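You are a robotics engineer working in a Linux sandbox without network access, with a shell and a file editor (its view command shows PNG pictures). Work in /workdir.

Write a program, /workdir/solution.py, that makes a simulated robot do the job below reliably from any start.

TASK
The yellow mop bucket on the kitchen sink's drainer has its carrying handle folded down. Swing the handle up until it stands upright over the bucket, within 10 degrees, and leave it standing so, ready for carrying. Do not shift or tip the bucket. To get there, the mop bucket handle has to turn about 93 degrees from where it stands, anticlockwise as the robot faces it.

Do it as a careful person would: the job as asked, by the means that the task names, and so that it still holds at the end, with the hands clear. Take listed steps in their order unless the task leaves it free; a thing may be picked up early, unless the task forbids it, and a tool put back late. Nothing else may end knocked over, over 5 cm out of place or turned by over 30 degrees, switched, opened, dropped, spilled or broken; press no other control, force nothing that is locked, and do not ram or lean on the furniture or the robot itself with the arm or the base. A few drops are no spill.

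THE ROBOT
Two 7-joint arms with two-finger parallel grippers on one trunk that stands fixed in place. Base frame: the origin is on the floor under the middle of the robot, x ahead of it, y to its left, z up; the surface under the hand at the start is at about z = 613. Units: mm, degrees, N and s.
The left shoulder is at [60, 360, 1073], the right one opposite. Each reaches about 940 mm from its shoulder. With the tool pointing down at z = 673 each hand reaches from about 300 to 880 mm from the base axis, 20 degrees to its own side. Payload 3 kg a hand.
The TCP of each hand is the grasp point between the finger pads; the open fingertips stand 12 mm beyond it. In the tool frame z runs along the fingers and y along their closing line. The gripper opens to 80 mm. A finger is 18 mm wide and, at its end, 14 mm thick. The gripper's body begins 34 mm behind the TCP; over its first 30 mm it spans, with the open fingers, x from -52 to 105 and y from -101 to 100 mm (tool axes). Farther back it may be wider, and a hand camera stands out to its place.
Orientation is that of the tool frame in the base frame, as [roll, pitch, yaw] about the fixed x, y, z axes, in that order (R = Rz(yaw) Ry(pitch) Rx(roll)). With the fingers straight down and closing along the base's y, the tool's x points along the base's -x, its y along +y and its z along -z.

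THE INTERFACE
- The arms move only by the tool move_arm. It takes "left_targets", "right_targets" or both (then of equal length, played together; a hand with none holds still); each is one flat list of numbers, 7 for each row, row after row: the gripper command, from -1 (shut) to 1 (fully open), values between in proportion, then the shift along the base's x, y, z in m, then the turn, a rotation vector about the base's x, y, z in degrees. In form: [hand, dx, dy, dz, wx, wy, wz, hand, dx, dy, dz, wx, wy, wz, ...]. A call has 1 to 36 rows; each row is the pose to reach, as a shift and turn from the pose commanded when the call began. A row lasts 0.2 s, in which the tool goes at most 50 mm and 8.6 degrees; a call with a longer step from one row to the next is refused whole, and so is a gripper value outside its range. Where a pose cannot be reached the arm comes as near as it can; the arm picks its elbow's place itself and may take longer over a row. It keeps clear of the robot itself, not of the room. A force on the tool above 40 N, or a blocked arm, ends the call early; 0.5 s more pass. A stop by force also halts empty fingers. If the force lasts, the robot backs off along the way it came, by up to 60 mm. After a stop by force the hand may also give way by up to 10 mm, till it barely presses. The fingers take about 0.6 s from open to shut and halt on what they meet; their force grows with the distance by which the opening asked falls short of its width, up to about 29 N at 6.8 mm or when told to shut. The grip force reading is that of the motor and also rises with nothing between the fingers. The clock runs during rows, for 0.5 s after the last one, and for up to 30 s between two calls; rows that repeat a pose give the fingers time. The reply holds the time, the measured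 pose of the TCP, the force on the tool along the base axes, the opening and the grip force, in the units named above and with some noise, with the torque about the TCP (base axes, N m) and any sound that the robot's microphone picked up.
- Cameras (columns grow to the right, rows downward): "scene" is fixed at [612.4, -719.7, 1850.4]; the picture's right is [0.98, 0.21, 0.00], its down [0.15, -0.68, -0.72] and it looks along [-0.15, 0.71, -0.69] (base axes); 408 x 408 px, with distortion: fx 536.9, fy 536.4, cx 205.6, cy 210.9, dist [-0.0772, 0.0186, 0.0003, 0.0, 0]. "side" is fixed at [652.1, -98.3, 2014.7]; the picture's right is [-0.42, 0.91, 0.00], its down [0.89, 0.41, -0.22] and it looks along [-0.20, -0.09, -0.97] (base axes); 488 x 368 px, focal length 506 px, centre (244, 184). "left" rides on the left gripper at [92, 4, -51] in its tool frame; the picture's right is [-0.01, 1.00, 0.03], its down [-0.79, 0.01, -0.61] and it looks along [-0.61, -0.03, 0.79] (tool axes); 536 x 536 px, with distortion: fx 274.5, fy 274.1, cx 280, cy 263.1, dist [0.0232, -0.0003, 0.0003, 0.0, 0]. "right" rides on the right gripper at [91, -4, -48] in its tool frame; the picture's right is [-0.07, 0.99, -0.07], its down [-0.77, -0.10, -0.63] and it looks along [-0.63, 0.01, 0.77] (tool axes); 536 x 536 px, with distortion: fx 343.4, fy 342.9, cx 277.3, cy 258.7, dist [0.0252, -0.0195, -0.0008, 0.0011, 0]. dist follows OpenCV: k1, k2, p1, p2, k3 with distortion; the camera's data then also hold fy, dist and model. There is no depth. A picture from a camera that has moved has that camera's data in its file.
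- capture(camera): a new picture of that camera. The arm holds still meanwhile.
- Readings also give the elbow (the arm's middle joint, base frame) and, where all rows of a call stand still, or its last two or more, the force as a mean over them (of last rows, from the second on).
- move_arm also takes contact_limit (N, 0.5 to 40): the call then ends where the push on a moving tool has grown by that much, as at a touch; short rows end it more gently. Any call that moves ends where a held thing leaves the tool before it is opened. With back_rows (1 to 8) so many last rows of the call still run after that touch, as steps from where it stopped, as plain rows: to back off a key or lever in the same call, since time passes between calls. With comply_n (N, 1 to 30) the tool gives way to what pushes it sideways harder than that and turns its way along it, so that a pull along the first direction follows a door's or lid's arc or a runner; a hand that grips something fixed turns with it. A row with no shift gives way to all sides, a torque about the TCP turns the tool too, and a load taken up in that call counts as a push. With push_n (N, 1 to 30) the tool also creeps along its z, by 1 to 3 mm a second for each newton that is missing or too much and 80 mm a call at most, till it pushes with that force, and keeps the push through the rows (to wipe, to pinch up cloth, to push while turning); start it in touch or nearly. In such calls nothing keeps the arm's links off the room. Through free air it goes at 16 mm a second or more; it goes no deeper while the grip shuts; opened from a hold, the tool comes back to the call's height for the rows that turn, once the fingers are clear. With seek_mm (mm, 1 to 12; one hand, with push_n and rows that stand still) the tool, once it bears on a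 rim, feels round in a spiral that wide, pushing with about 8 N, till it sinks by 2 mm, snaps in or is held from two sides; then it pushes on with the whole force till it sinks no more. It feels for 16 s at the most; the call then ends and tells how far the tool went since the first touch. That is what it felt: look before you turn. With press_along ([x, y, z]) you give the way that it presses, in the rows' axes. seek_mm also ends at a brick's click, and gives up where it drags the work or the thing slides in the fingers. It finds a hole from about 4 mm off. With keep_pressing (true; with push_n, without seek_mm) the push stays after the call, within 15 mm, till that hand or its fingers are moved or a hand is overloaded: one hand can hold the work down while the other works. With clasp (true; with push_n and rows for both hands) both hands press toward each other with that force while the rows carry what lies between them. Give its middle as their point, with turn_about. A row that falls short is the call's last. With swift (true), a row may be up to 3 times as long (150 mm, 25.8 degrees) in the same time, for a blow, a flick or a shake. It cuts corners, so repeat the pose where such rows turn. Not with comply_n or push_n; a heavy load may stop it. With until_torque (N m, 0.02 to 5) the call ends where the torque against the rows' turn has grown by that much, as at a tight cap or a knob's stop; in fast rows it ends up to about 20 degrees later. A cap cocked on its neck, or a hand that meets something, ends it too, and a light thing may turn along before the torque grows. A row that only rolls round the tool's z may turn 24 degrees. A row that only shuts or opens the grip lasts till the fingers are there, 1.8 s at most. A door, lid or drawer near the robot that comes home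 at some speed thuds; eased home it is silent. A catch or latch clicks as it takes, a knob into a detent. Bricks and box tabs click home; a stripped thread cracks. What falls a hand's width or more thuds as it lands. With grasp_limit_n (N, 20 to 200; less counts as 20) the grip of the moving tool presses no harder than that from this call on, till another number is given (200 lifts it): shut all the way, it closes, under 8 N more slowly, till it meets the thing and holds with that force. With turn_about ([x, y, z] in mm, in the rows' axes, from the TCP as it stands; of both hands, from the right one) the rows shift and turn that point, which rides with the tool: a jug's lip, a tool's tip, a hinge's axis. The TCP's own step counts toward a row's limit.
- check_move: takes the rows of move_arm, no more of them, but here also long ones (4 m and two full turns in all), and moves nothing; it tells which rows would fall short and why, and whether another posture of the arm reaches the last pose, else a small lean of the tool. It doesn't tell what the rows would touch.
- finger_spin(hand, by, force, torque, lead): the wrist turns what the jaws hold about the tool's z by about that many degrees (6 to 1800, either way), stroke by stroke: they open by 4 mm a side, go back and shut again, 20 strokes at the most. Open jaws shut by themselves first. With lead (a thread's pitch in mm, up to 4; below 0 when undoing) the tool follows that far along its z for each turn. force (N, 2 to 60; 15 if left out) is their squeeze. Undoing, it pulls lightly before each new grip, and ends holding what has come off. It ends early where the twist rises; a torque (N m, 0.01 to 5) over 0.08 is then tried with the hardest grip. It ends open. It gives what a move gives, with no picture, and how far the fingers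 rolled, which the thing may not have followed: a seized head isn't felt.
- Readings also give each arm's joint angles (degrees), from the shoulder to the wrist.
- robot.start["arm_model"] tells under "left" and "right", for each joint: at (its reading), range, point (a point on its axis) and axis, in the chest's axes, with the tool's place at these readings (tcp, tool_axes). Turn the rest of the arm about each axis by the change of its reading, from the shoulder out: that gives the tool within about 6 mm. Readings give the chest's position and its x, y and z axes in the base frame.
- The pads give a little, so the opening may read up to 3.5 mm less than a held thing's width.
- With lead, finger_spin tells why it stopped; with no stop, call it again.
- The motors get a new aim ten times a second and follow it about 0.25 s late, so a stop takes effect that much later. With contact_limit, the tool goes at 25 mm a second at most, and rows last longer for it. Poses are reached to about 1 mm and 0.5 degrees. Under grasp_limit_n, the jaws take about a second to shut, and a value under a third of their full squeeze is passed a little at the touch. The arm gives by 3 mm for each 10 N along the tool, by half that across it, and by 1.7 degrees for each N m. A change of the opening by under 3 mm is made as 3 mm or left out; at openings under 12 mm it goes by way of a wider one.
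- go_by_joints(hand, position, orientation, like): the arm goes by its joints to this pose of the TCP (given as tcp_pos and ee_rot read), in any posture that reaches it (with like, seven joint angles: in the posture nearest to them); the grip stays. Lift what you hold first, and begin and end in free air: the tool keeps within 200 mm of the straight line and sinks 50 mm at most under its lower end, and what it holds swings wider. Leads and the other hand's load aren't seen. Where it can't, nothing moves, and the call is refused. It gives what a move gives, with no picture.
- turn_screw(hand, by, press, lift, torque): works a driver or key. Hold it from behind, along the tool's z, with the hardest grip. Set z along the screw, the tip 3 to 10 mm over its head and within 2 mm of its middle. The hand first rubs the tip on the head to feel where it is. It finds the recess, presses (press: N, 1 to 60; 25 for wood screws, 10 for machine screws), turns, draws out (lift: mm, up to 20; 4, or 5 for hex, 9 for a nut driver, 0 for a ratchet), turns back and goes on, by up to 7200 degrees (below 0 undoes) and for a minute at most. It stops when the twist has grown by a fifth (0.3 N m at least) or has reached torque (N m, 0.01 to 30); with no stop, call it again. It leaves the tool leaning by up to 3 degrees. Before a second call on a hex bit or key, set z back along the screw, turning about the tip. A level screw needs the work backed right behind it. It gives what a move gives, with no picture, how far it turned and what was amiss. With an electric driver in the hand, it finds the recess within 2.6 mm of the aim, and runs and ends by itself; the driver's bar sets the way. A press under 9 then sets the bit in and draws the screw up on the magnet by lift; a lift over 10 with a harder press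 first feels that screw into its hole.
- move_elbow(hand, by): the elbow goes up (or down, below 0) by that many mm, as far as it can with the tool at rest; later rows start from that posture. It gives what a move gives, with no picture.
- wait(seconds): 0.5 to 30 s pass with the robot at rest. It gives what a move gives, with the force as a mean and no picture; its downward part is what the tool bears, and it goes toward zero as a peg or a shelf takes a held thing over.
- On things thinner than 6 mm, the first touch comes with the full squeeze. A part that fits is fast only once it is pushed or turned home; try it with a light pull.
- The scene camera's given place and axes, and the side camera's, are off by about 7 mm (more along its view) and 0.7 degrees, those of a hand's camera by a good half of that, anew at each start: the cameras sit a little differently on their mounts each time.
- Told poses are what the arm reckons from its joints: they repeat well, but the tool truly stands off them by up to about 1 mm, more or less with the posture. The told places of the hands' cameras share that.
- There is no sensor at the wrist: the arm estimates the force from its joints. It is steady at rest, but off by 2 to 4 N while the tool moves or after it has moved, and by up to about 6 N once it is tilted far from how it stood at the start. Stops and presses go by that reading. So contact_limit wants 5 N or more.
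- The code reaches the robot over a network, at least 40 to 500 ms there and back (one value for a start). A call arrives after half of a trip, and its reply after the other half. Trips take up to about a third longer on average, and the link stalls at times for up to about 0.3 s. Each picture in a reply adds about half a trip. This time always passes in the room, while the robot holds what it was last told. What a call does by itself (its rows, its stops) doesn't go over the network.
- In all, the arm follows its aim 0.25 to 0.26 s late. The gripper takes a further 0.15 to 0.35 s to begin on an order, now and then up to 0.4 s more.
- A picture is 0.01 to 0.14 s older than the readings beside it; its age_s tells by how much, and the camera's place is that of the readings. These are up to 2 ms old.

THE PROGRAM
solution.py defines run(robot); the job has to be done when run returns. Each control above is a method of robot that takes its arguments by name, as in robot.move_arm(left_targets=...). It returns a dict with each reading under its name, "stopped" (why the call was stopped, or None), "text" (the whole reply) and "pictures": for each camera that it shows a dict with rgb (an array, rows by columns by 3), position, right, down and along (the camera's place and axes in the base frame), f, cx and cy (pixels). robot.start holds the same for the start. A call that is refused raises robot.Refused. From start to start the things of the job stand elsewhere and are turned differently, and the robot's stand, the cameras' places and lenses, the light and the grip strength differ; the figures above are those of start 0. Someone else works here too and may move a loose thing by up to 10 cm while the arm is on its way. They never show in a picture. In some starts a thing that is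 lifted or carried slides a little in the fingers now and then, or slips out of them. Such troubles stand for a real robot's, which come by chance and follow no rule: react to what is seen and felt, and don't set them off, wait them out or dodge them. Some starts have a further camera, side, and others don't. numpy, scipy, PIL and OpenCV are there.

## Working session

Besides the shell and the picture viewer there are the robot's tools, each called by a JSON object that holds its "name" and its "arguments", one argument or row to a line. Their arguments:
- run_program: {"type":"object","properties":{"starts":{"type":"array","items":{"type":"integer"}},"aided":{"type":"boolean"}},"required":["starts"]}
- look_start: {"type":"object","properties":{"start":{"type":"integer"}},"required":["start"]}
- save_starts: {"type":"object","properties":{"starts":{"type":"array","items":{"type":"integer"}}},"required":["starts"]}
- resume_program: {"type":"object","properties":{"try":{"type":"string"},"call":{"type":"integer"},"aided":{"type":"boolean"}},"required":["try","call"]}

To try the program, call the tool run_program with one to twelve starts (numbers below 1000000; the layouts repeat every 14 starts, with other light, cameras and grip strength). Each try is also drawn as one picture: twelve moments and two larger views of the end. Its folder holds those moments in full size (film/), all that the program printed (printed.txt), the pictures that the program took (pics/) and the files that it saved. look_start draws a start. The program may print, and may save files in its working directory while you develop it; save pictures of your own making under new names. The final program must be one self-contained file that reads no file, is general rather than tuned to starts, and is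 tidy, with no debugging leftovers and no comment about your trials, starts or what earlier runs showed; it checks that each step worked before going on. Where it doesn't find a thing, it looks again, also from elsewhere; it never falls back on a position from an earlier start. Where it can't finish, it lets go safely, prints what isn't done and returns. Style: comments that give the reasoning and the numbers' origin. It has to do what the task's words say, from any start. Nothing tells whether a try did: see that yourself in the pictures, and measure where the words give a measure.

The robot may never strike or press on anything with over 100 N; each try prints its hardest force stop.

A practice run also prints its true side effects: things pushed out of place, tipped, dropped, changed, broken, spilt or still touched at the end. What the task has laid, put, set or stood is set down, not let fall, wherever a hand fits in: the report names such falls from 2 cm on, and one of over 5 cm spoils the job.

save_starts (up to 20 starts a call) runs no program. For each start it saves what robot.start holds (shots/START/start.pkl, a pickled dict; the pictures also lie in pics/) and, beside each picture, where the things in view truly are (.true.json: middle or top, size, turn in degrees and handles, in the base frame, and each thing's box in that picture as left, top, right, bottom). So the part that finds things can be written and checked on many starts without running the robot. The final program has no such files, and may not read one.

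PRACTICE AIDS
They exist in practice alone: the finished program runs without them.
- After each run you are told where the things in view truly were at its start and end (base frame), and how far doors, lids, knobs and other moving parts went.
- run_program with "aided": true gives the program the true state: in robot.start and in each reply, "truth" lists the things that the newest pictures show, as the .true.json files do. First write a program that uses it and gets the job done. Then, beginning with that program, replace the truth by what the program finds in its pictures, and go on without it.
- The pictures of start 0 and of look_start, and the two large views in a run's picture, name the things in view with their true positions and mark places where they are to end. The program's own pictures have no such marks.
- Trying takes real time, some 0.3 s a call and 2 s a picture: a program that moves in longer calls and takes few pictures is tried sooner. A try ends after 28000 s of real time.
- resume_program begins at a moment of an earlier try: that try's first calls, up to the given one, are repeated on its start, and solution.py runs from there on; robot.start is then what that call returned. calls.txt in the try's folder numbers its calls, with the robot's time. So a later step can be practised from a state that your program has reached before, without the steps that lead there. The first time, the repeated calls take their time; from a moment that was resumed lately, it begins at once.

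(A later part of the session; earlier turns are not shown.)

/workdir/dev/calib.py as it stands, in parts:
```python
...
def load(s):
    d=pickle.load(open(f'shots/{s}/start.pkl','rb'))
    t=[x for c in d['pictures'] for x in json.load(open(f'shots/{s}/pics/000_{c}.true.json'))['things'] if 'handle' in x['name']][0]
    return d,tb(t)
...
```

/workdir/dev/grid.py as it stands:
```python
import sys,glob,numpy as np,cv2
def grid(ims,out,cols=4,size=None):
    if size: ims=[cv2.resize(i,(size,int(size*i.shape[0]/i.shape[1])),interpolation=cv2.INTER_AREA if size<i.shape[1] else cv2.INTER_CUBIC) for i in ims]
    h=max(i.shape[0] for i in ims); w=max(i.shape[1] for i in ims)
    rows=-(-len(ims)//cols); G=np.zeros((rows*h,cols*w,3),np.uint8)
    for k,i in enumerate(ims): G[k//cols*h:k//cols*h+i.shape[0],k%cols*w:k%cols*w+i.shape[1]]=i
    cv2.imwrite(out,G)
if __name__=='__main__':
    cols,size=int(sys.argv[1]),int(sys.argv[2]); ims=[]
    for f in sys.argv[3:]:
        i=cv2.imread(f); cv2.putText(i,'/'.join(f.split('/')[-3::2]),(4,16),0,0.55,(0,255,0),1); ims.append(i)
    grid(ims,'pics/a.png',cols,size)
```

View /workdir/pics/a.png

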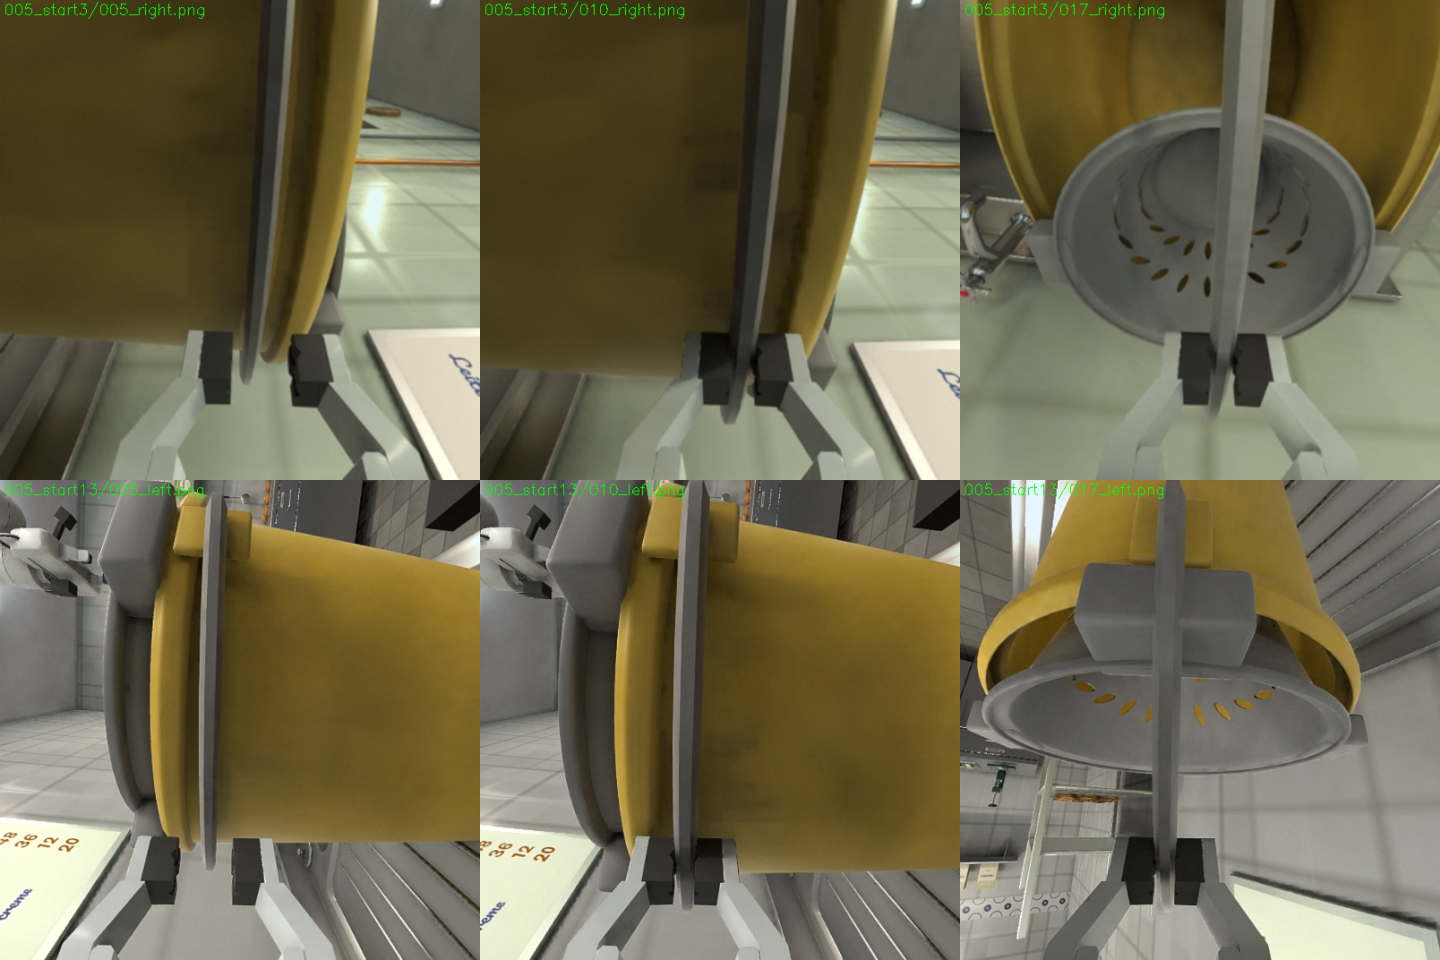

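```bash
cd /workdir && cat > dev/p1.py <<'E'
"""Swing the mop bucket's carrying handle upright without moving the bucket.

The handle is a flat strap, hinged on the long axis of the oval bucket. Folded, it lies under the
rim and sticks out only 12 mm past it. The bucket slides at forces too small for the arm to feel,
so everything is measured by eye: a model of the bucket is fitted to the outline of its yellow in
all cameras. One hand lifts the strap past the rim on its lower finger, pinches it where there is
room, and follows the hinge's arc to the top.

Units are mm and degrees; joint angles are in radians inside the arm model.
"""
from collections import namedtuple
from itertools import combinations, product

import cv2
import numpy as np
from scipy import ndimage, optimize
from scipy.spatial.transform import Rotation

HANDS = ("left", "right")
UP = np.array([0.0, 0.0, 1.0])


def unit(v):
    return v / np.linalg.norm(v, axis=-1, keepdims=True)


def turn(axis, degrees):
    return Rotation.from_euler(axis, degrees, degrees=True).as_matrix()


# ---------------------------------------------------------------------------------------------
# The bucket's shape
#
# Its frame has the origin in the middle of the hinge axis, y along that axis toward the wringer
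# and z up. The figures are proportions measured from pictures, given for a bucket 371 mm long;
# the size of the one at hand is fitted.
# ---------------------------------------------------------------------------------------------

OVAL = 1.35                         # length over width, the same at every height
RIM = 137.6                         # half width of the rim
FOOT_Z, RIM_Z, WRINGER_Z = -243.0, 22.5, 43.9
WRINGER_Y, WRINGER_RADIUS = 64.2, 110.7
STRAP = np.array([140.4, 192.0])    # half axes of the strap's middle line
STRAP_WIDTH, STRAP_THICKNESS = 18.8, 8.0
FOLDED, UPRIGHT = -3.0, 90.0        # the handle's angle, rising from the bucket's +x
BODY, WRINGER, HANDLE = range(3)


class Bucket(namedtuple("Bucket", "x y z yaw size angle")):
    """Where the bucket stands, how large it is and how its handle is turned."""

    @property
    def pivot(self):
        return np.array(self[:3])

    def frame(self, angle=0.0):
        """Axes of the bucket, or of its handle when that is at the given angle."""
        return turn("z", self.yaw) @ turn("y", -angle)

    def place(self, points, angle=0.0):
        return self.pivot + self.size * points @ self.frame(angle).T


def rings(profile, count, stretch=1.0, y=0.0):
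    """A (radius, z) profile swept round z: count x len(profile) x 3."""
    t = np.linspace(0, 2 * np.pi, count, endpoint=False)[:, None]
    radius, z = np.array(profile, float).T
    return np.stack([radius * np.cos(t), y + stretch * radius * np.sin(t), z + 0 * t], -1)


def strap_points(outward, across, count=61):
    """A cross-section, given as offsets from the middle line, swept along the strap."""
    t = np.linspace(-np.pi / 2, np.pi / 2, count)[:, None]
    return np.stack([(STRAP[0] + outward) * np.cos(t), (STRAP[1] + outward) * np.sin(t),
                     across + 0 * t], -1)


class Mesh:
    """Bucket, wringer and handle as outward-facing quads."""

    def __init__(self):
        body = [(1, FOOT_Z), (110.6, FOOT_Z), *np.linspace((113.8, -239.8), (130, 14.4), 13),
                (RIM, 14.4), (RIM, 18.7), (133.8, RIM_Z), (132.1, RIM_Z), (110, -235), (1, -235)]
        wringer = [(1, -85), *np.linspace((63.8, -85), (102.7, 41), 5),
                   (WRINGER_RADIUS, 41), (WRINGER_RADIUS, WRINGER_Z), (1, WRINGER_Z)]
        clips = [((100, 40, 14), (128.6, 88.4, 41.7)), ((-128.6, 40, 14), (-100, 88.4, 41.7)),
                 ((-24.2, 165, 14), (24.2, 185.8, 41.7))]
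        strap = strap_points(STRAP_WIDTH / 2 * np.array([1, 0.39, -0.39, -1, -0.39, 0.39]),
                             STRAP_THICKNESS / 2 * np.array([0, 1, 1, 0, -1, -1]))
        pieces = [(BODY, *self.tube(rings(body, 72, stretch=OVAL))),
                  (WRINGER, *self.tube(rings(wringer, 48, y=WRINGER_Y))),
                  *[(WRINGER, *self.box(*clip)) for clip in clips],
                  (HANDLE, *self.tube(strap, closed=False))]
        first = np.cumsum([0] + [len(points) for _, points, _ in pieces])
        self.points = np.vstack([points for _, points, _ in pieces])
        self.part = np.concatenate([[part] * len(points) for part, points, _ in pieces])
        self.quads = np.vstack([quads + n for (_, _, quads), n in zip(pieces, first)])
        face = {(a, b): f for f, quad in enumerate(self.quads.tolist())
                for a, b in zip(quad, quad[1:] + quad[:1])}
        # Each row: the edge's two ends, its own face and the face across it.
        edges = np.array([(a, b, f, face[b, a]) for (a, b), f in face.items() if (b, a) in face])
        # No use for measuring: the strap at its lugs, which aren't modelled, and the wringer's
        # lower part, which is tinted yellow by the light inside the bucket.
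        vague = (((self.part == HANDLE) & (self.points[:, 0] < 25))
                 | ((self.part == WRINGER) & (self.points[:, 2] < -60)))
        self.edges = edges[~vague[edges[:, :2]].any(1)]

    @staticmethod
    def tube(grid, closed=True):
        i = np.arange(grid.size // 3).reshape(grid.shape[:2])
        quads = np.stack([np.roll(i, by, (0, 1)) for by in (0, (-1, 0), -1, (0, -1))], -1)
        return grid.reshape(-1, 3), (quads if closed else quads[:-1]).reshape(-1, 4)

    @staticmethod
    def box(low, high):
        corners = [[(low, high)[k >> i & 1][i] for i in range(3)] for k in range(8)]
        quads = [[0, 2, 3, 1], [4, 5, 7, 6], [0, 1, 5, 4], [2, 6, 7, 3], [0, 4, 6, 2], [1, 3, 7, 5]]
        return np.array(corners, float), np.array(quads)

    def placed(self, bucket, which=slice(None)):
        points = self.points[which]
        return np.where((self.part[which] == HANDLE)[..., None],
                        bucket.place(points, bucket.angle), bucket.place(points))


MESH = Mesh()


# ---------------------------------------------------------------------------------------------
# Seeing
# ---------------------------------------------------------------------------------------------

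YELLOW = 0.3    # saturation: the bucket has 0.4 to 0.7, its mirror image in the steel about 0.2

Outline = namedtuple("Outline", "ends part normal px_per_mm found matched refuted")


class View:
    """One picture with its camera. `error` is that camera's mounting error, shift and turn."""

    def __init__(self, name, picture, white=None):
        self.name, self.picture = name, picture
        self.position = np.array(picture["position"], float)
        self.axes = np.array([picture["right"], picture["down"], picture["along"]], float).T
        # The offsets of a few grey levels keep the grain of dark pixels from passing as colour.
        rgb = cv2.GaussianBlur(np.asarray(picture["rgb"], np.float32), (0, 0), 0.6) + 3
        self.white = self.colour_cast(rgb) if white is None else white
        red, green, blue = (rgb / self.white).transpose(2, 0, 1)
        self.chroma = np.minimum(red, green) - blue
        self.yellow = self.chroma / (np.minimum(red, green) + 4)

    @staticmethod
    def colour_cast(rgb):
        """The kitchen is mostly steel and grey tiles, so its pale pixels show the cast."""
        top = rgb.max(2)
        pale = rgb[(rgb.min(2) > 0.6 * top) & (top > 30) & (top < 245)]
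        return np.median(pale / pale.mean(1, keepdims=True), 0) if len(pale) else np.ones(3)

    def local(self, points, error):
        mount = Rotation.from_rotvec(error[3:], degrees=True).as_matrix()
        return ((points - self.position) @ self.axes - error[:3]) @ mount

    def pixels(self, local):
        """Array coordinates (a pixel's middle is a whole number) of points in the camera frame."""
        c = self.picture
        k1, k2, p1, p2, k3 = c.get("dist", np.zeros(5))
        x, y = local[..., 0] / local[..., 2], local[..., 1] / local[..., 2]
        r2 = np.minimum(x * x + y * y, 2.0)     # the lens model doesn't hold outside the picture
        gain = 1 + r2 * (k1 + r2 * (k2 + r2 * k3))
        u = x * gain + 2 * p1 * x * y + p2 * (r2 + 2 * x * x)
        v = y * gain + 2 * p2 * x * y + p1 * (r2 + 2 * y * y)
        return np.stack([c["cx"] + c["f"] * u, c["cy"] + c.get("fy", c["f"]) * v], -1) - 0.5

    def yellow_ray(self):
        """Direction to the middle of the largest yellow patch, or None."""
        patches, _ = ndimage.label(ndimage.binary_opening(self.yellow > YELLOW, iterations=4))
        areas = np.bincount(patches.ravel(), minlength=2)[1:]
        if areas.max() < 400:
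            return None
        row, column = ndimage.center_of_mass(patches == areas.argmax() + 1)
        c = self.picture
        return unit(self.axes @ [column - c["cx"], row - c["cy"], c["f"]])

    def expected_edges(self, points):
        """The mesh edges that part yellow from not yellow here, with normals out of the yellow."""
        q = points[MESH.quads]
        front = (np.cross(q[:, 2] - q[:, 0], q[:, 3] - q[:, 1]) * q.mean(1)).sum(1) < 0
        ends = MESH.edges[front[MESH.edges[:, 2]] & ~front[MESH.edges[:, 3]], :2]
        ends = ends[(points[ends, 2] > 20).all(1)]
        px = self.pixels(points[ends].mean(1))
        ends = ends[((px > 4) & (px < np.array(self.yellow.shape[::-1]) - 5)).all(1)]
        middle = points[ends].mean(1)
        ray = middle / middle[:, 2:]
        normal = unit(np.cross(points[ends[:, 0]], points[ends[:, 1]]) * [1, 1, 0])

        # A ray meets a triangle if it is a positive mix of the corners; the mix sums to 1 / depth.
        triangles = np.vstack([MESH.quads[front][:, :3], MESH.quads[front][:, [0, 2, 3]]])
        corners = points[triangles]
        cofactors = np.cross(np.roll(corners, -1, 1), np.roll(corners, -2, 1))
        volume = (cofactors[:, 0] * corners[:, 0]).sum(1) - 1e-9
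        inverse = (cofactors / volume[:, None, None]).astype(np.float32).transpose(1, 2, 0)

        def cast(offset_px):
            mix = (ray + offset_px * normal / self.picture["f"]).astype(np.float32) @ inverse
            nearness = np.where(mix.min(0) >= 0, mix.sum(0), 0)
            part = MESH.part[triangles[nearness.argmax(1), 0]]
            return (nearness.max(1) > 0) & (part == BODY), nearness.max(1)

        # Both colours have to be wider than the pictures' blur of about 2.5 px.
        own = MESH.part[ends[:, 0]] == BODY
        behind, nearness = cast(0.2)
        clear = ((behind != own) & (nearness * middle[:, 2] < 1)
                 & (cast(2.5)[0] != own) & (cast(-2.5)[0] == own))
        return ends[clear], (normal[:, :2] * np.where(own, 1, -1)[:, None])[clear]

    def outline(self, bucket, error, reach_mm):
        """Search across each expected edge for the place where the yellow really ends."""
        points = self.local(MESH.placed(bucket), error)
        ends, normal = self.expected_edges(points)
        middle = points[ends].mean(1)
        px, px_per_mm = self.pixels(middle), self.picture["f"] / middle[:, 2]
        reach = np.clip(reach_mm * px_per_mm, 2.5, 30)[:, None]
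        along = np.arange(-33, 33.1, 0.5)
        probes = (px[:, None] + along[:, None] * normal[:, None]).transpose(2, 0, 1)[::-1]
        yellow, chroma = (ndimage.map_coordinates(image, probes, order=1, mode="nearest")
                          for image in (self.yellow, self.chroma))
        # Saturation tells the edge from mere shading; it falls by 0.13 or more within 3 px.
        drop = np.minimum(np.roll(yellow, 3, 1), 0.5) - np.maximum(np.roll(yellow, -3, 1), 0)
        peaks = ((drop > 0.13) & (drop >= ndimage.maximum_filter1d(drop, 7, axis=1))
                 & (np.abs(along) <= reach))
        best = along[np.argmax(peaks * drop / (1 + 2 * (along / reach) ** 2), 1)]
        # Chroma mixes linearly under blur, so its steepest fall gives the fraction of a pixel.
        fall = np.maximum(-ndimage.gaussian_filter1d(chroma, 1.0, axis=1, order=1), 0)
        weight = fall ** 3 * (np.abs(along - best[:, None]) <= 2.5)
        offset = (weight * along).sum(1) / (weight.sum(1) + 1e-12)
        matched = peaks.any(1) & weight.any(1)
        # A missing edge may be hidden by an arm, but yellow on its far side proves it wrong.
        refuted = ~matched & (yellow[:, np.searchsorted(along, 2.0)] > YELLOW)
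        return Outline(ends, MESH.part[ends[:, 0]], normal, px_per_mm,
                       px + offset[:, None] * normal, matched, refuted)

    def misfit(self, outline, bucket, error):
        """Pixels from the model's edges to the found ones."""
        px = self.pixels(self.local(MESH.placed(bucket, outline.ends).mean(1), error))
        return ((outline.found - px) * outline.normal).sum(1)


def rough_places(views):
    """Guesses at the bucket, best first, from how its silhouette covers the yellow pixels."""
    shrink = 4
    hull = rings([(113.8, FOOT_Z), (RIM, RIM_Z)], 20, stretch=OVAL).reshape(-1, 3)
    wringer = rings([(WRINGER_RADIUS, WRINGER_Z)], 20, y=WRINGER_Y).reshape(-1, 3)
    # Covering a grey pixel costs less than covering a yellow one earns: it may be a finger.
    gains = [np.where(v.yellow[::shrink, ::shrink] > YELLOW, 1.0, -0.6) for v in views]

    def cost(place):
        bucket, total = Bucket(*place, FOLDED), 0.0
        points = bucket.place(np.vstack([hull, wringer]))
        for view, gain in zip(views, gains):
            local = (points - view.position) @ view.axes
            local[:, 2] = np.maximum(local[:, 2], 30)
            px = np.round(view.pixels(local) * 16 / shrink).astype(np.int32)
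            mask = np.zeros(gain.shape, np.uint8)
            cv2.fillConvexPoly(mask, cv2.convexHull(px[:len(hull)]), 1, shift=4)
            cv2.fillConvexPoly(mask, cv2.convexHull(px[len(hull):]), 0, shift=4)
            total += gain[mask > 0].sum()
        return 5000 * (bucket.size - 1) ** 2 - total    # sizes differ by some percent only

    rays = [(v.position, v.yellow_ray()) for v in views]
    seeds = []
    for pair in combinations([(eye, ray) for eye, ray in rays if ray is not None], 2):
        across = [(np.eye(3) - np.outer(ray, ray), eye) for eye, ray in pair]
        crossing = np.linalg.pinv(sum(a for a, _ in across)) @ sum(a @ eye for a, eye in across)
        # The middle of the yellow lies about a third of the way down the bucket.
        seeds.append(crossing - UP * FOOT_Z / 3)
    fits = []
    for yaw in range(0, 360, 60) if seeds else ():
        seed = np.array(min(([*p, yaw, 1.0] for p in seeds), key=cost))
        simplex = np.vstack([seed, seed + np.diag([40, 40, 40, 25, 0.05])])
        fits.append(optimize.minimize(cost, seed, method="Nelder-Mead", options={
            "initial_simplex": simplex, "xatol": 1.0, "fatol": 5.0, "maxfev": 300}))
    return [Bucket(*fit.x, FOLDED) for fit in sorted(fits, key=lambda fit: fit.fun)[:3]]


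Fit = namedtuple("Fit", "state covariance sound handle_votes")


class Tracker:
    """Kalman filter over the bucket (first six states) and each camera's mounting error.

    The errors are several mm, more than the strap allows; views from differently turned hand
    poses tell them apart from the bucket's place.
    """
    SLIDING = [0, 1, 3]     # x, y and yaw change when someone moves the bucket
    ANGLE = 5
    ENOUGH_VOTES = 8        # edge pieces of about 9 mm each that confirm the handle

    def __init__(self, cameras):
        self.slot = {name: slice(6 + 6 * i, 12 + 6 * i) for i, name in enumerate(cameras)}
        # The robot's data: fixed cameras are off by 7 mm (more along the view) and 0.7 degrees
        # in all, those on the hands by a good half of that.
        spread = [1000, 1000, 1000, 360, 0.1, 30]
        for name in cameras:
            spread += [2.2, 2.2, 4, 0.25, 0.25, 0.25] if name in HANDS else [4, 4, 8, 0.4, 0.4, 0.4]
        self.state = np.zeros(len(spread))
        self.state[:6] = Bucket(0, 0, 0, 0, 1.0, FOLDED)
        self.covariance = np.diag(np.square(spread))
        self.white = {}
        self.known = self.handle_seen = False
        self.moved = 0.0    # how far the bucket's outline has gone since the look before

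    @property
    def bucket(self):
        return Bucket(*self.state[:6])

    def update(self, pictures, angle=None):
        """Take in pictures of one moment; `angle` is where the handle should be by now."""
        views = [View(name, picture, self.white.get(name)) for name, picture in pictures.items()]
        self.white.update({view.name: view.white for view in views})
        if angle is not None:
            self.state[self.ANGLE] = angle
        for guess in self.guesses(views):
            fit = self.fit(views, guess, 100.0, (20, 14, 8, 4), with_handle=False)
            if fit.sound:
                break
        else:
            return False
        self.moved = self.slide(fit) if self.known else 0.0
        # Under 2 mm a shift is the noise of one look, and the earlier looks still count.
        slack = 0.1 if self.known and self.moved < 2.0 else 100.0
        fit.state[self.ANGLE] = self.handle_angle(views, fit.state)
        fit = self.fit(views, fit.state, slack, (7, 4, 2.5, 2.5), with_handle=True)
        self.state, self.covariance, self.known = fit.state, fit.covariance, True
        self.handle_seen = fit.handle_votes >= self.ENOUGH_VOTES
        return True

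    def guesses(self, views):
        if self.known:
            yield self.state
        for bucket in rough_places(views):
            guess = self.state.copy()
            taken = self.SLIDING if self.known else slice(0, 5)
            guess[taken] = np.array(bucket)[taken]
            guess[3] = self.state[3] + (guess[3] - self.state[3] + 180) % 360 - 180
            yield guess

    def prior(self, slack):
        """Information matrix of the earlier looks, if the bucket may have slid by slack mm."""
        drift = np.zeros(len(self.state))
        drift[self.SLIDING] = slack, slack, np.degrees(slack / RIM)
        drift[self.ANGLE] = 90.0
        return np.linalg.inv(self.covariance + np.diag(drift ** 2)), drift

    def slide(self, fit):
        """The part of a loose fit's change that errors of the cameras don't explain."""
        information, drift = self.prior(100.0)
        dx, dy, yaw = (drift ** 2 * (information @ (fit.state - self.state)))[self.SLIDING]
        return np.linalg.norm([dx, dy, np.radians(yaw) * RIM])

    def fit(self, views, state, slack, reaches, with_handle):
        """Gauss-Newton steps, searching ever more narrowly for the edges."""
        prior, _ = self.prior(slack)
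        for reach in reaches:
            information, pull = prior.copy(), prior @ (self.state - state)
            agreeing = votes = 0
            for view in views:
                used = np.r_[0:6, self.slot[view.name]]
                now = state[used]
                edges = view.outline(Bucket(*now[:6]), now[6:], reach)
                misfit, *nudged = (view.misfit(edges, Bucket(*s[:6]), s[6:])
                                   for s in (now, *(now + 1e-3 * np.eye(12))))
                slope = (misfit - np.array(nudged)) / 1e-3
                # An edge is good to 0.7 px and the shape to 0.5 mm; outliers are weighted down.
                outlier = np.maximum(0.6, reach * edges.px_per_mm / 4)
                weight = (edges.matched & ((edges.part != HANDLE) | with_handle)) / (
                    (0.7 ** 2 + (0.5 * edges.px_per_mm) ** 2) * (1 + (misfit / outlier) ** 2))
                information[np.ix_(used, used)] += (slope * weight) @ slope.T
                pull[used] += (slope * weight) @ misfit
                close = edges.matched & (np.abs(misfit) < 1.5 * np.maximum(1, edges.px_per_mm))
                fixed = edges.part != HANDLE
                agreeing += close[fixed].sum() >= max(15, 0.6 * fixed.sum())
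                votes += close[~fixed].sum() - 2 * edges.refuted[~fixed].sum()
            state = state + np.linalg.solve(information, pull)
        return Fit(state, np.linalg.inv(information), agreeing >= 2, votes)

    def handle_angle(self, views, state):
        """The expected angle if the pictures bear it out, else the best of the whole swing."""
        def votes(angle):
            bucket, yes, no = Bucket(*state[:5], angle), 0, 0
            for view in views:
                edges = view.outline(bucket, state[self.slot[view.name]], 5.0)
                yes += edges.matched[edges.part == HANDLE].sum()
                no += edges.refuted[edges.part == HANDLE].sum()
            return yes - 2 * no

        expected = state[self.ANGLE]
        support = votes(expected)
        if support >= 2 * self.ENOUGH_VOTES:
            return expected
        # Steps of 3 degrees leave the strap within the 5 mm that are searched.
        best, angle = max((votes(a), a) for a in np.arange(FOLDED, 181 - FOLDED, 3.0))
        return angle if best >= support + self.ENOUGH_VOTES else expected
E
cat > dev/tvis.py <<'E'
import sys,time; sys.path.insert(0,'dev')
from calib import load
from p1 import *
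np.set_printoptions(suppress=True,linewidth=150)
for drop in [(),('side',),('side','scene')]:
    E=[];T=[];un=[]
    for s in range(40):
        d,b=load(s); pics={c:p for c,p in d['pictures'].items() if c not in drop}
        t=Tracker(list(pics)); t0=time.process_time(); ok=t.update(pics); T.append(time.process_time()-t0)
        e=t.state[:6]-b; e[3]=(e[3]+180)%360-180; e[4]*=140
        if not ok or np.abs(e).max()>8: print(drop,s,ok,e.round(1))
        else: E.append(e)
        if not t.handle_seen: un.append(s)
    print(drop,len(E),np.mean(E,0).round(2),np.std(E,0).round(2),np.abs(E).max(0).round(1),'cpu',np.mean(T).round(1),max(T),'handle unseen',un)
E
OMP_NUM_THREADS=1 python3 dev/tvis.py
```

```text
() 0 True [ 3.7 -1.2 -9.6 -0.3  1.1  0.3]
() 29 True [ 8.9 -0.5 -8.4 -0.2  1.9  1.9]
() 38 [-0.25 -0.1  -0.84 -0.06  0.24 -0.02] [3.06 2.26 3.1  0.25 0.96 0.42] [5.4 5.9 7.1 0.5 2.5 2. ] cpu 0.9 2.9080994359999996 handle unseen [5, 27, 33]
('side',) 0 True [  5.   -1.  -10.7  -0.3   1.3   0.3]
('side',) 23 False [ -659.    -17.  -1155.   -143.9    -9.3     0. ]
('side',) 25 True [ 6.6 -0.2 -8.1 -0.1  2.4  0. ]
('side',) 27 True [ 4.3  2.2 -1.5  0.4  1.9 16. ]
('side',) 29 True [ 9.4 -0.8 -8.5 -0.2  1.9  1.9]
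('side',) 33 True [ 2.6 -3.  -4.2  0.3  0.5 16.1]
('side',) 34 [-0.65 -0.08 -0.31 -0.09  0.13  0.01] [3.43 2.17 3.37 0.28 1.03 0.26] [6.8 5.6 7.8 0.6 2.4 0.7] cpu 0.7 2.2761494810000045 handle unseen [5, 23]
('side', 'scene') 0 True [  4.7  -1.6 -10.5  -0.4   1.3   0.1]
('side', 'scene') 1 False [ -763.     68.  -1129.     81.4     2.      0. ]
('side', 'scene') 5 True [ 1.6 -1.1 -0.6  0.1  0.5 16.2]
('side', 'scene') 7 True [12.  -1.8 -4.3 -0.1  2.9  0.2]
('side', 'scene') 8 True [-12.2   0.2  13.9  -0.1  -2.9  -0.3]
('side', 'scene') 10 True [-8.7  2.   6.5 -0.3 -1.9  0.1]
('side', 'scene') 12 True [-7.  -1.3  6.8 -0.2 -0.6 18.2]
('side', 'scene') 13 True [ 1.7 -2.5 -3.9 -0.5  0.8 16.3]
('side', 'scene') 18 False [ -584.    152.  -1121.    138.3     6.3     0. ]
('side', 'scene') 22 True [ 2.1 -0.4 -8.2 -0.7  1.4  0.2]
('side', 'scene') 23 False [ -659.    -17.  -1155.   -143.9    -9.3     0. ]
('side', 'scene') 24 False [ -707.    -75.  -1134.   -121.6    -3.      0. ]
('side', 'scene') 25 True [  8.4  -0.9 -10.   -0.2   3.2   0.5]
('side', 'scene') 27 True [ 1.4  2.  -0.5  0.2  0.8 15.9]
('side', 'scene') 28 True [-12.   -5.4   2.3   0.   -1.7   0.8]
('side', 'scene') 29 True [ 8.3 -0.  -7.8 -0.1  1.2  1.6]
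('side', 'scene') 31 True [-8.1  4.3  9.6  0.  -4.1  1. ]
('side', 'scene') 33 True [-2.4 -3.6 -0.1  0.2 -0.9 16.4]
('side', 'scene') 22 [-0.57  0.26 -0.46 -0.    0.04  0.38] [3.69 2.34 3.7  0.33 1.26 0.66] [7.7 4.6 6.4 0.7 3.1 2.2] cpu 0.6 1.586339418999998 handle unseen [1, 12, 18, 23, 24]
```

```bash
cd /workdir && python3 - <<'E'
s=open('dev/p1.py').read()
old=s[s.index("        def cast(offset_px):"):s.index("        return ends[clear]")]
new='''        part = MESH.part[triangles[:, 0]]

        def cast(offset_px, solid=True):
            """Whether it is yellow so far outside each edge, and 1 / depth there."""
            mix = (ray + offset_px * normal / self.picture["f"]).astype(np.float32) @ inverse
            nearness = np.where((mix.min(0) >= 0) & solid, mix.sum(0), 0)
            return (nearness.max(1) > 0) & (part[nearness.argmax(1)] == BODY), nearness.max(1)

        # Both colours have to be wider than the pictures' blur of about 2.5 px.
        own = MESH.part[ends[:, 0]] == BODY
        behind, nearness = cast(0.2)
        clear = ((behind != own) & (nearness * middle[:, 2] < 1)
                 & (cast(2.5)[0] != own) & (cast(-2.5)[0] == own))
        # An edge of the strap proves nothing where the yellow would end within 7 mm anyway.
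        covered, _ = cast(-2.5 - 7 * self.picture["f"] / middle[:, 2:], solid=part != HANDLE)
        clear &= covered | (MESH.part[ends[:, 0]] != HANDLE)
'''
s=s.replace("\n"+old,new)
open('dev/p1.py','w').write(s)
E
cat > dev/tstat.py <<'E'
import sys,time; sys.path.insert(0,'dev')
from calib import load
from p1 import *
rng=np.random.default_rng(0); good=[];bad=[]
for s in range(40):
    d,b=load(s); pics={c:p for c,p in d['pictures'].items() if c!='side'}; views=[View(c,p) for c,p in pics.items()]
    for k in range(4):
        t=Tracker(list(pics)); g=t.state.copy(); g[:6]=b
        if k: g[:4]+=rng.normal(size=4)*[35,35,20,[10,40,180][k-1]]
        f=t.fit(views,g,100,(20,14,8,4),False); e=f.state[:4]-b[:4]; e[3]=(e[3]+180)%360-180; ok=np.abs(e[:3]).max()<15 and abs(e[3])<3
        row=[]
        for v in views:
            er=f.state[t.slot[v.name]];B=Bucket(*f.state[:6]); o=v.outline(B,er,4); m=v.misfit(o,B,er); fx=o.part!=HANDLE
            close=o.matched&(np.abs(m)<1.5*np.maximum(1,o.px_per_mm)); c=close[fx].sum(); w=((o.refuted|o.matched)&~close)[fx].sum()
            row.append((c,c/max(1,fx.sum()),c/max(1,c+w)))
        (good if ok else bad).append(np.sort(np.array(row),0)[-2])
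        if s==23 and k==0: print(np.round(row,2))
print('good',len(good),np.percentile(good,[0,2,10,50],axis=0).T.round(2)); print('bad',len(bad),np.percentile(bad,[50,90,98,100],axis=0).T.round(2))
E
OMP_NUM_THREADS=1 python3 dev/tstat.py
```

```text
[[ 26.     0.96   0.96]
 [100.     0.89   0.96]
 [100.     0.97   0.98]]
good 58 [[25.   39.66 61.7  75.  ]
 [ 0.32  0.75  0.82  0.92]
 [ 0.49  0.83  0.88  0.96]]
bad 102 [[ 9.   31.9  38.96 58.  ]
 [ 0.12  0.39  0.52  0.7 ]
 [ 0.26  0.57  0.7   0.82]]
```

```bash
cd /workdir && cat > dev/trough.py <<'E'
import sys,time; sys.path.insert(0,'dev')
from calib import load
from p1 import *
np.set_printoptions(suppress=True,linewidth=150)
for drop in [('side',),('side','scene')]:
    E=[]
    for s in range(40):
        d,b=load(s); views=[View(c,p) for c,p in d['pictures'].items() if c not in drop]
        e=np.array(rough_places(views))-b; e[:,3]=(e[:,3]+180)%360-180; e[:,4]*=140; E.append(np.abs(e[0,:5]))
        if np.abs(e[0]).max()>35: print(drop,s,e[:,:5].round().tolist())
    print(np.percentile(E,[50,90],axis=0).round())
E
OMP_NUM_THREADS=1 python3 dev/trough.py
```

```text
('side',) 23 [[171.0, 110.0, -19.0, 133.0, -12.0], [165.0, 110.0, -15.0, 130.0, -16.0], [163.0, 104.0, -13.0, 132.0, -15.0]]
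[[ 4.  2. 12.  3.  2.]
 [11.  5. 19.  7.  6.]]
('side', 'scene') 23 [[177.0, 123.0, -27.0, 139.0, -16.0], [154.0, 112.0, -12.0, 129.0, -23.0], [81.0, 81.0, 21.0, 138.0, -23.0]]
('side', 'scene') 29 [[16.0, -4.0, -44.0, -1.0, -5.0], [24.0, 1.0, -48.0, 2.0, -2.0], [18.0, 1.0, -51.0, 1.0, -4.0]]
[[ 7.  3. 14.  2.  2.]
 [15.  8. 31. 11.  9.]]
```

```bash
cd /workdir && python3 - <<'E'
s=open('dev/p1.py').read()
old=s[s.index("        # The middle of the yellow lies"):s.index("Fit = namedtuple")]
new='''        # The middle of the yellow lies about a third of the way down the bucket, and up to
        # half its width aside where the wringer or a picture's border hides a part.
        seeds += [crossing + (dx, dy, -FOOT_Z / 3) for dx, dy in product((-90, 0, 90), repeat=2)]
    if not seeds:
        return []

    def descend(place):
        simplex = np.vstack([place, place + np.diag([40, 40, 40, 20, 0.05])])
        return optimize.minimize(cost, place, method="Nelder-Mead", options={
            "initial_simplex": simplex, "xatol": 1.0, "fatol": 5.0, "maxfev": 250}).x

    places = [descend(min((np.r_[seed, yaw, 1.0] for seed in seeds), key=cost))
              for yaw in range(0, 360, 40)]
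    places = [descend(place) for place in sorted(places, key=cost)[:3]]
    return [Bucket(*place, FOLDED) for place in sorted(places, key=cost)]


'''
s=s.replace(old,new)
s=s.replace("(20, 14, 8, 4), with_handle=False","(25, 20, 15, 10, 6, 4), with_handle=False")
old=s[s.index("                fixed = edges.part != HANDLE"):s.index("                votes += close")]
new='''                fixed = edges.part != HANDLE
                # A view agrees if a third of the outline shows and three quarters of that fits.
                shown = (edges.matched | edges.refuted)[fixed].sum()
                agreeing += close[fixed].sum() >= max(20, fixed.sum() / 3, 0.75 * shown)
'''
s=s.replace(old,new)
open('dev/p1.py','w').write(s)
E
sed -i 's/np.abs(e).max()>8/np.abs(e).max()>14/' dev/tvis.py; OMP_NUM_THREADS=1 python3 dev/tvis.py
```

```text
() 40 [ 0.08 -0.15 -1.25 -0.07  0.31  0.12] [3.35 2.21 3.49 0.25 0.97 0.4 ] [8.9 5.9 9.6 0.5 2.5 1.9] cpu 1.7 5.146267869000006 handle unseen [5, 27, 33]
('side',) 40 [-0.04 -0.22 -1.09 -0.08  0.26  0.08] [3.87 2.11 3.87 0.26 1.08 0.41] [ 9.6  5.6 10.7  0.6  2.4  1.9] cpu 1.3 4.47372961100001 handle unseen [5, 27, 33]
('side', 'scene') 1 False [ -763.     68.  -1129.     81.4     2.      0. ]
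('side', 'scene') 39 [-0.75 -0.28 -0.5  -0.06  0.06  0.28] [5.36 2.37 5.19 0.31 1.55 0.7 ] [12.1  5.4 13.8  0.7  4.1  2.2] cpu 1.0 2.916301642999997 handle unseen [1, 5, 13, 27, 33]
```

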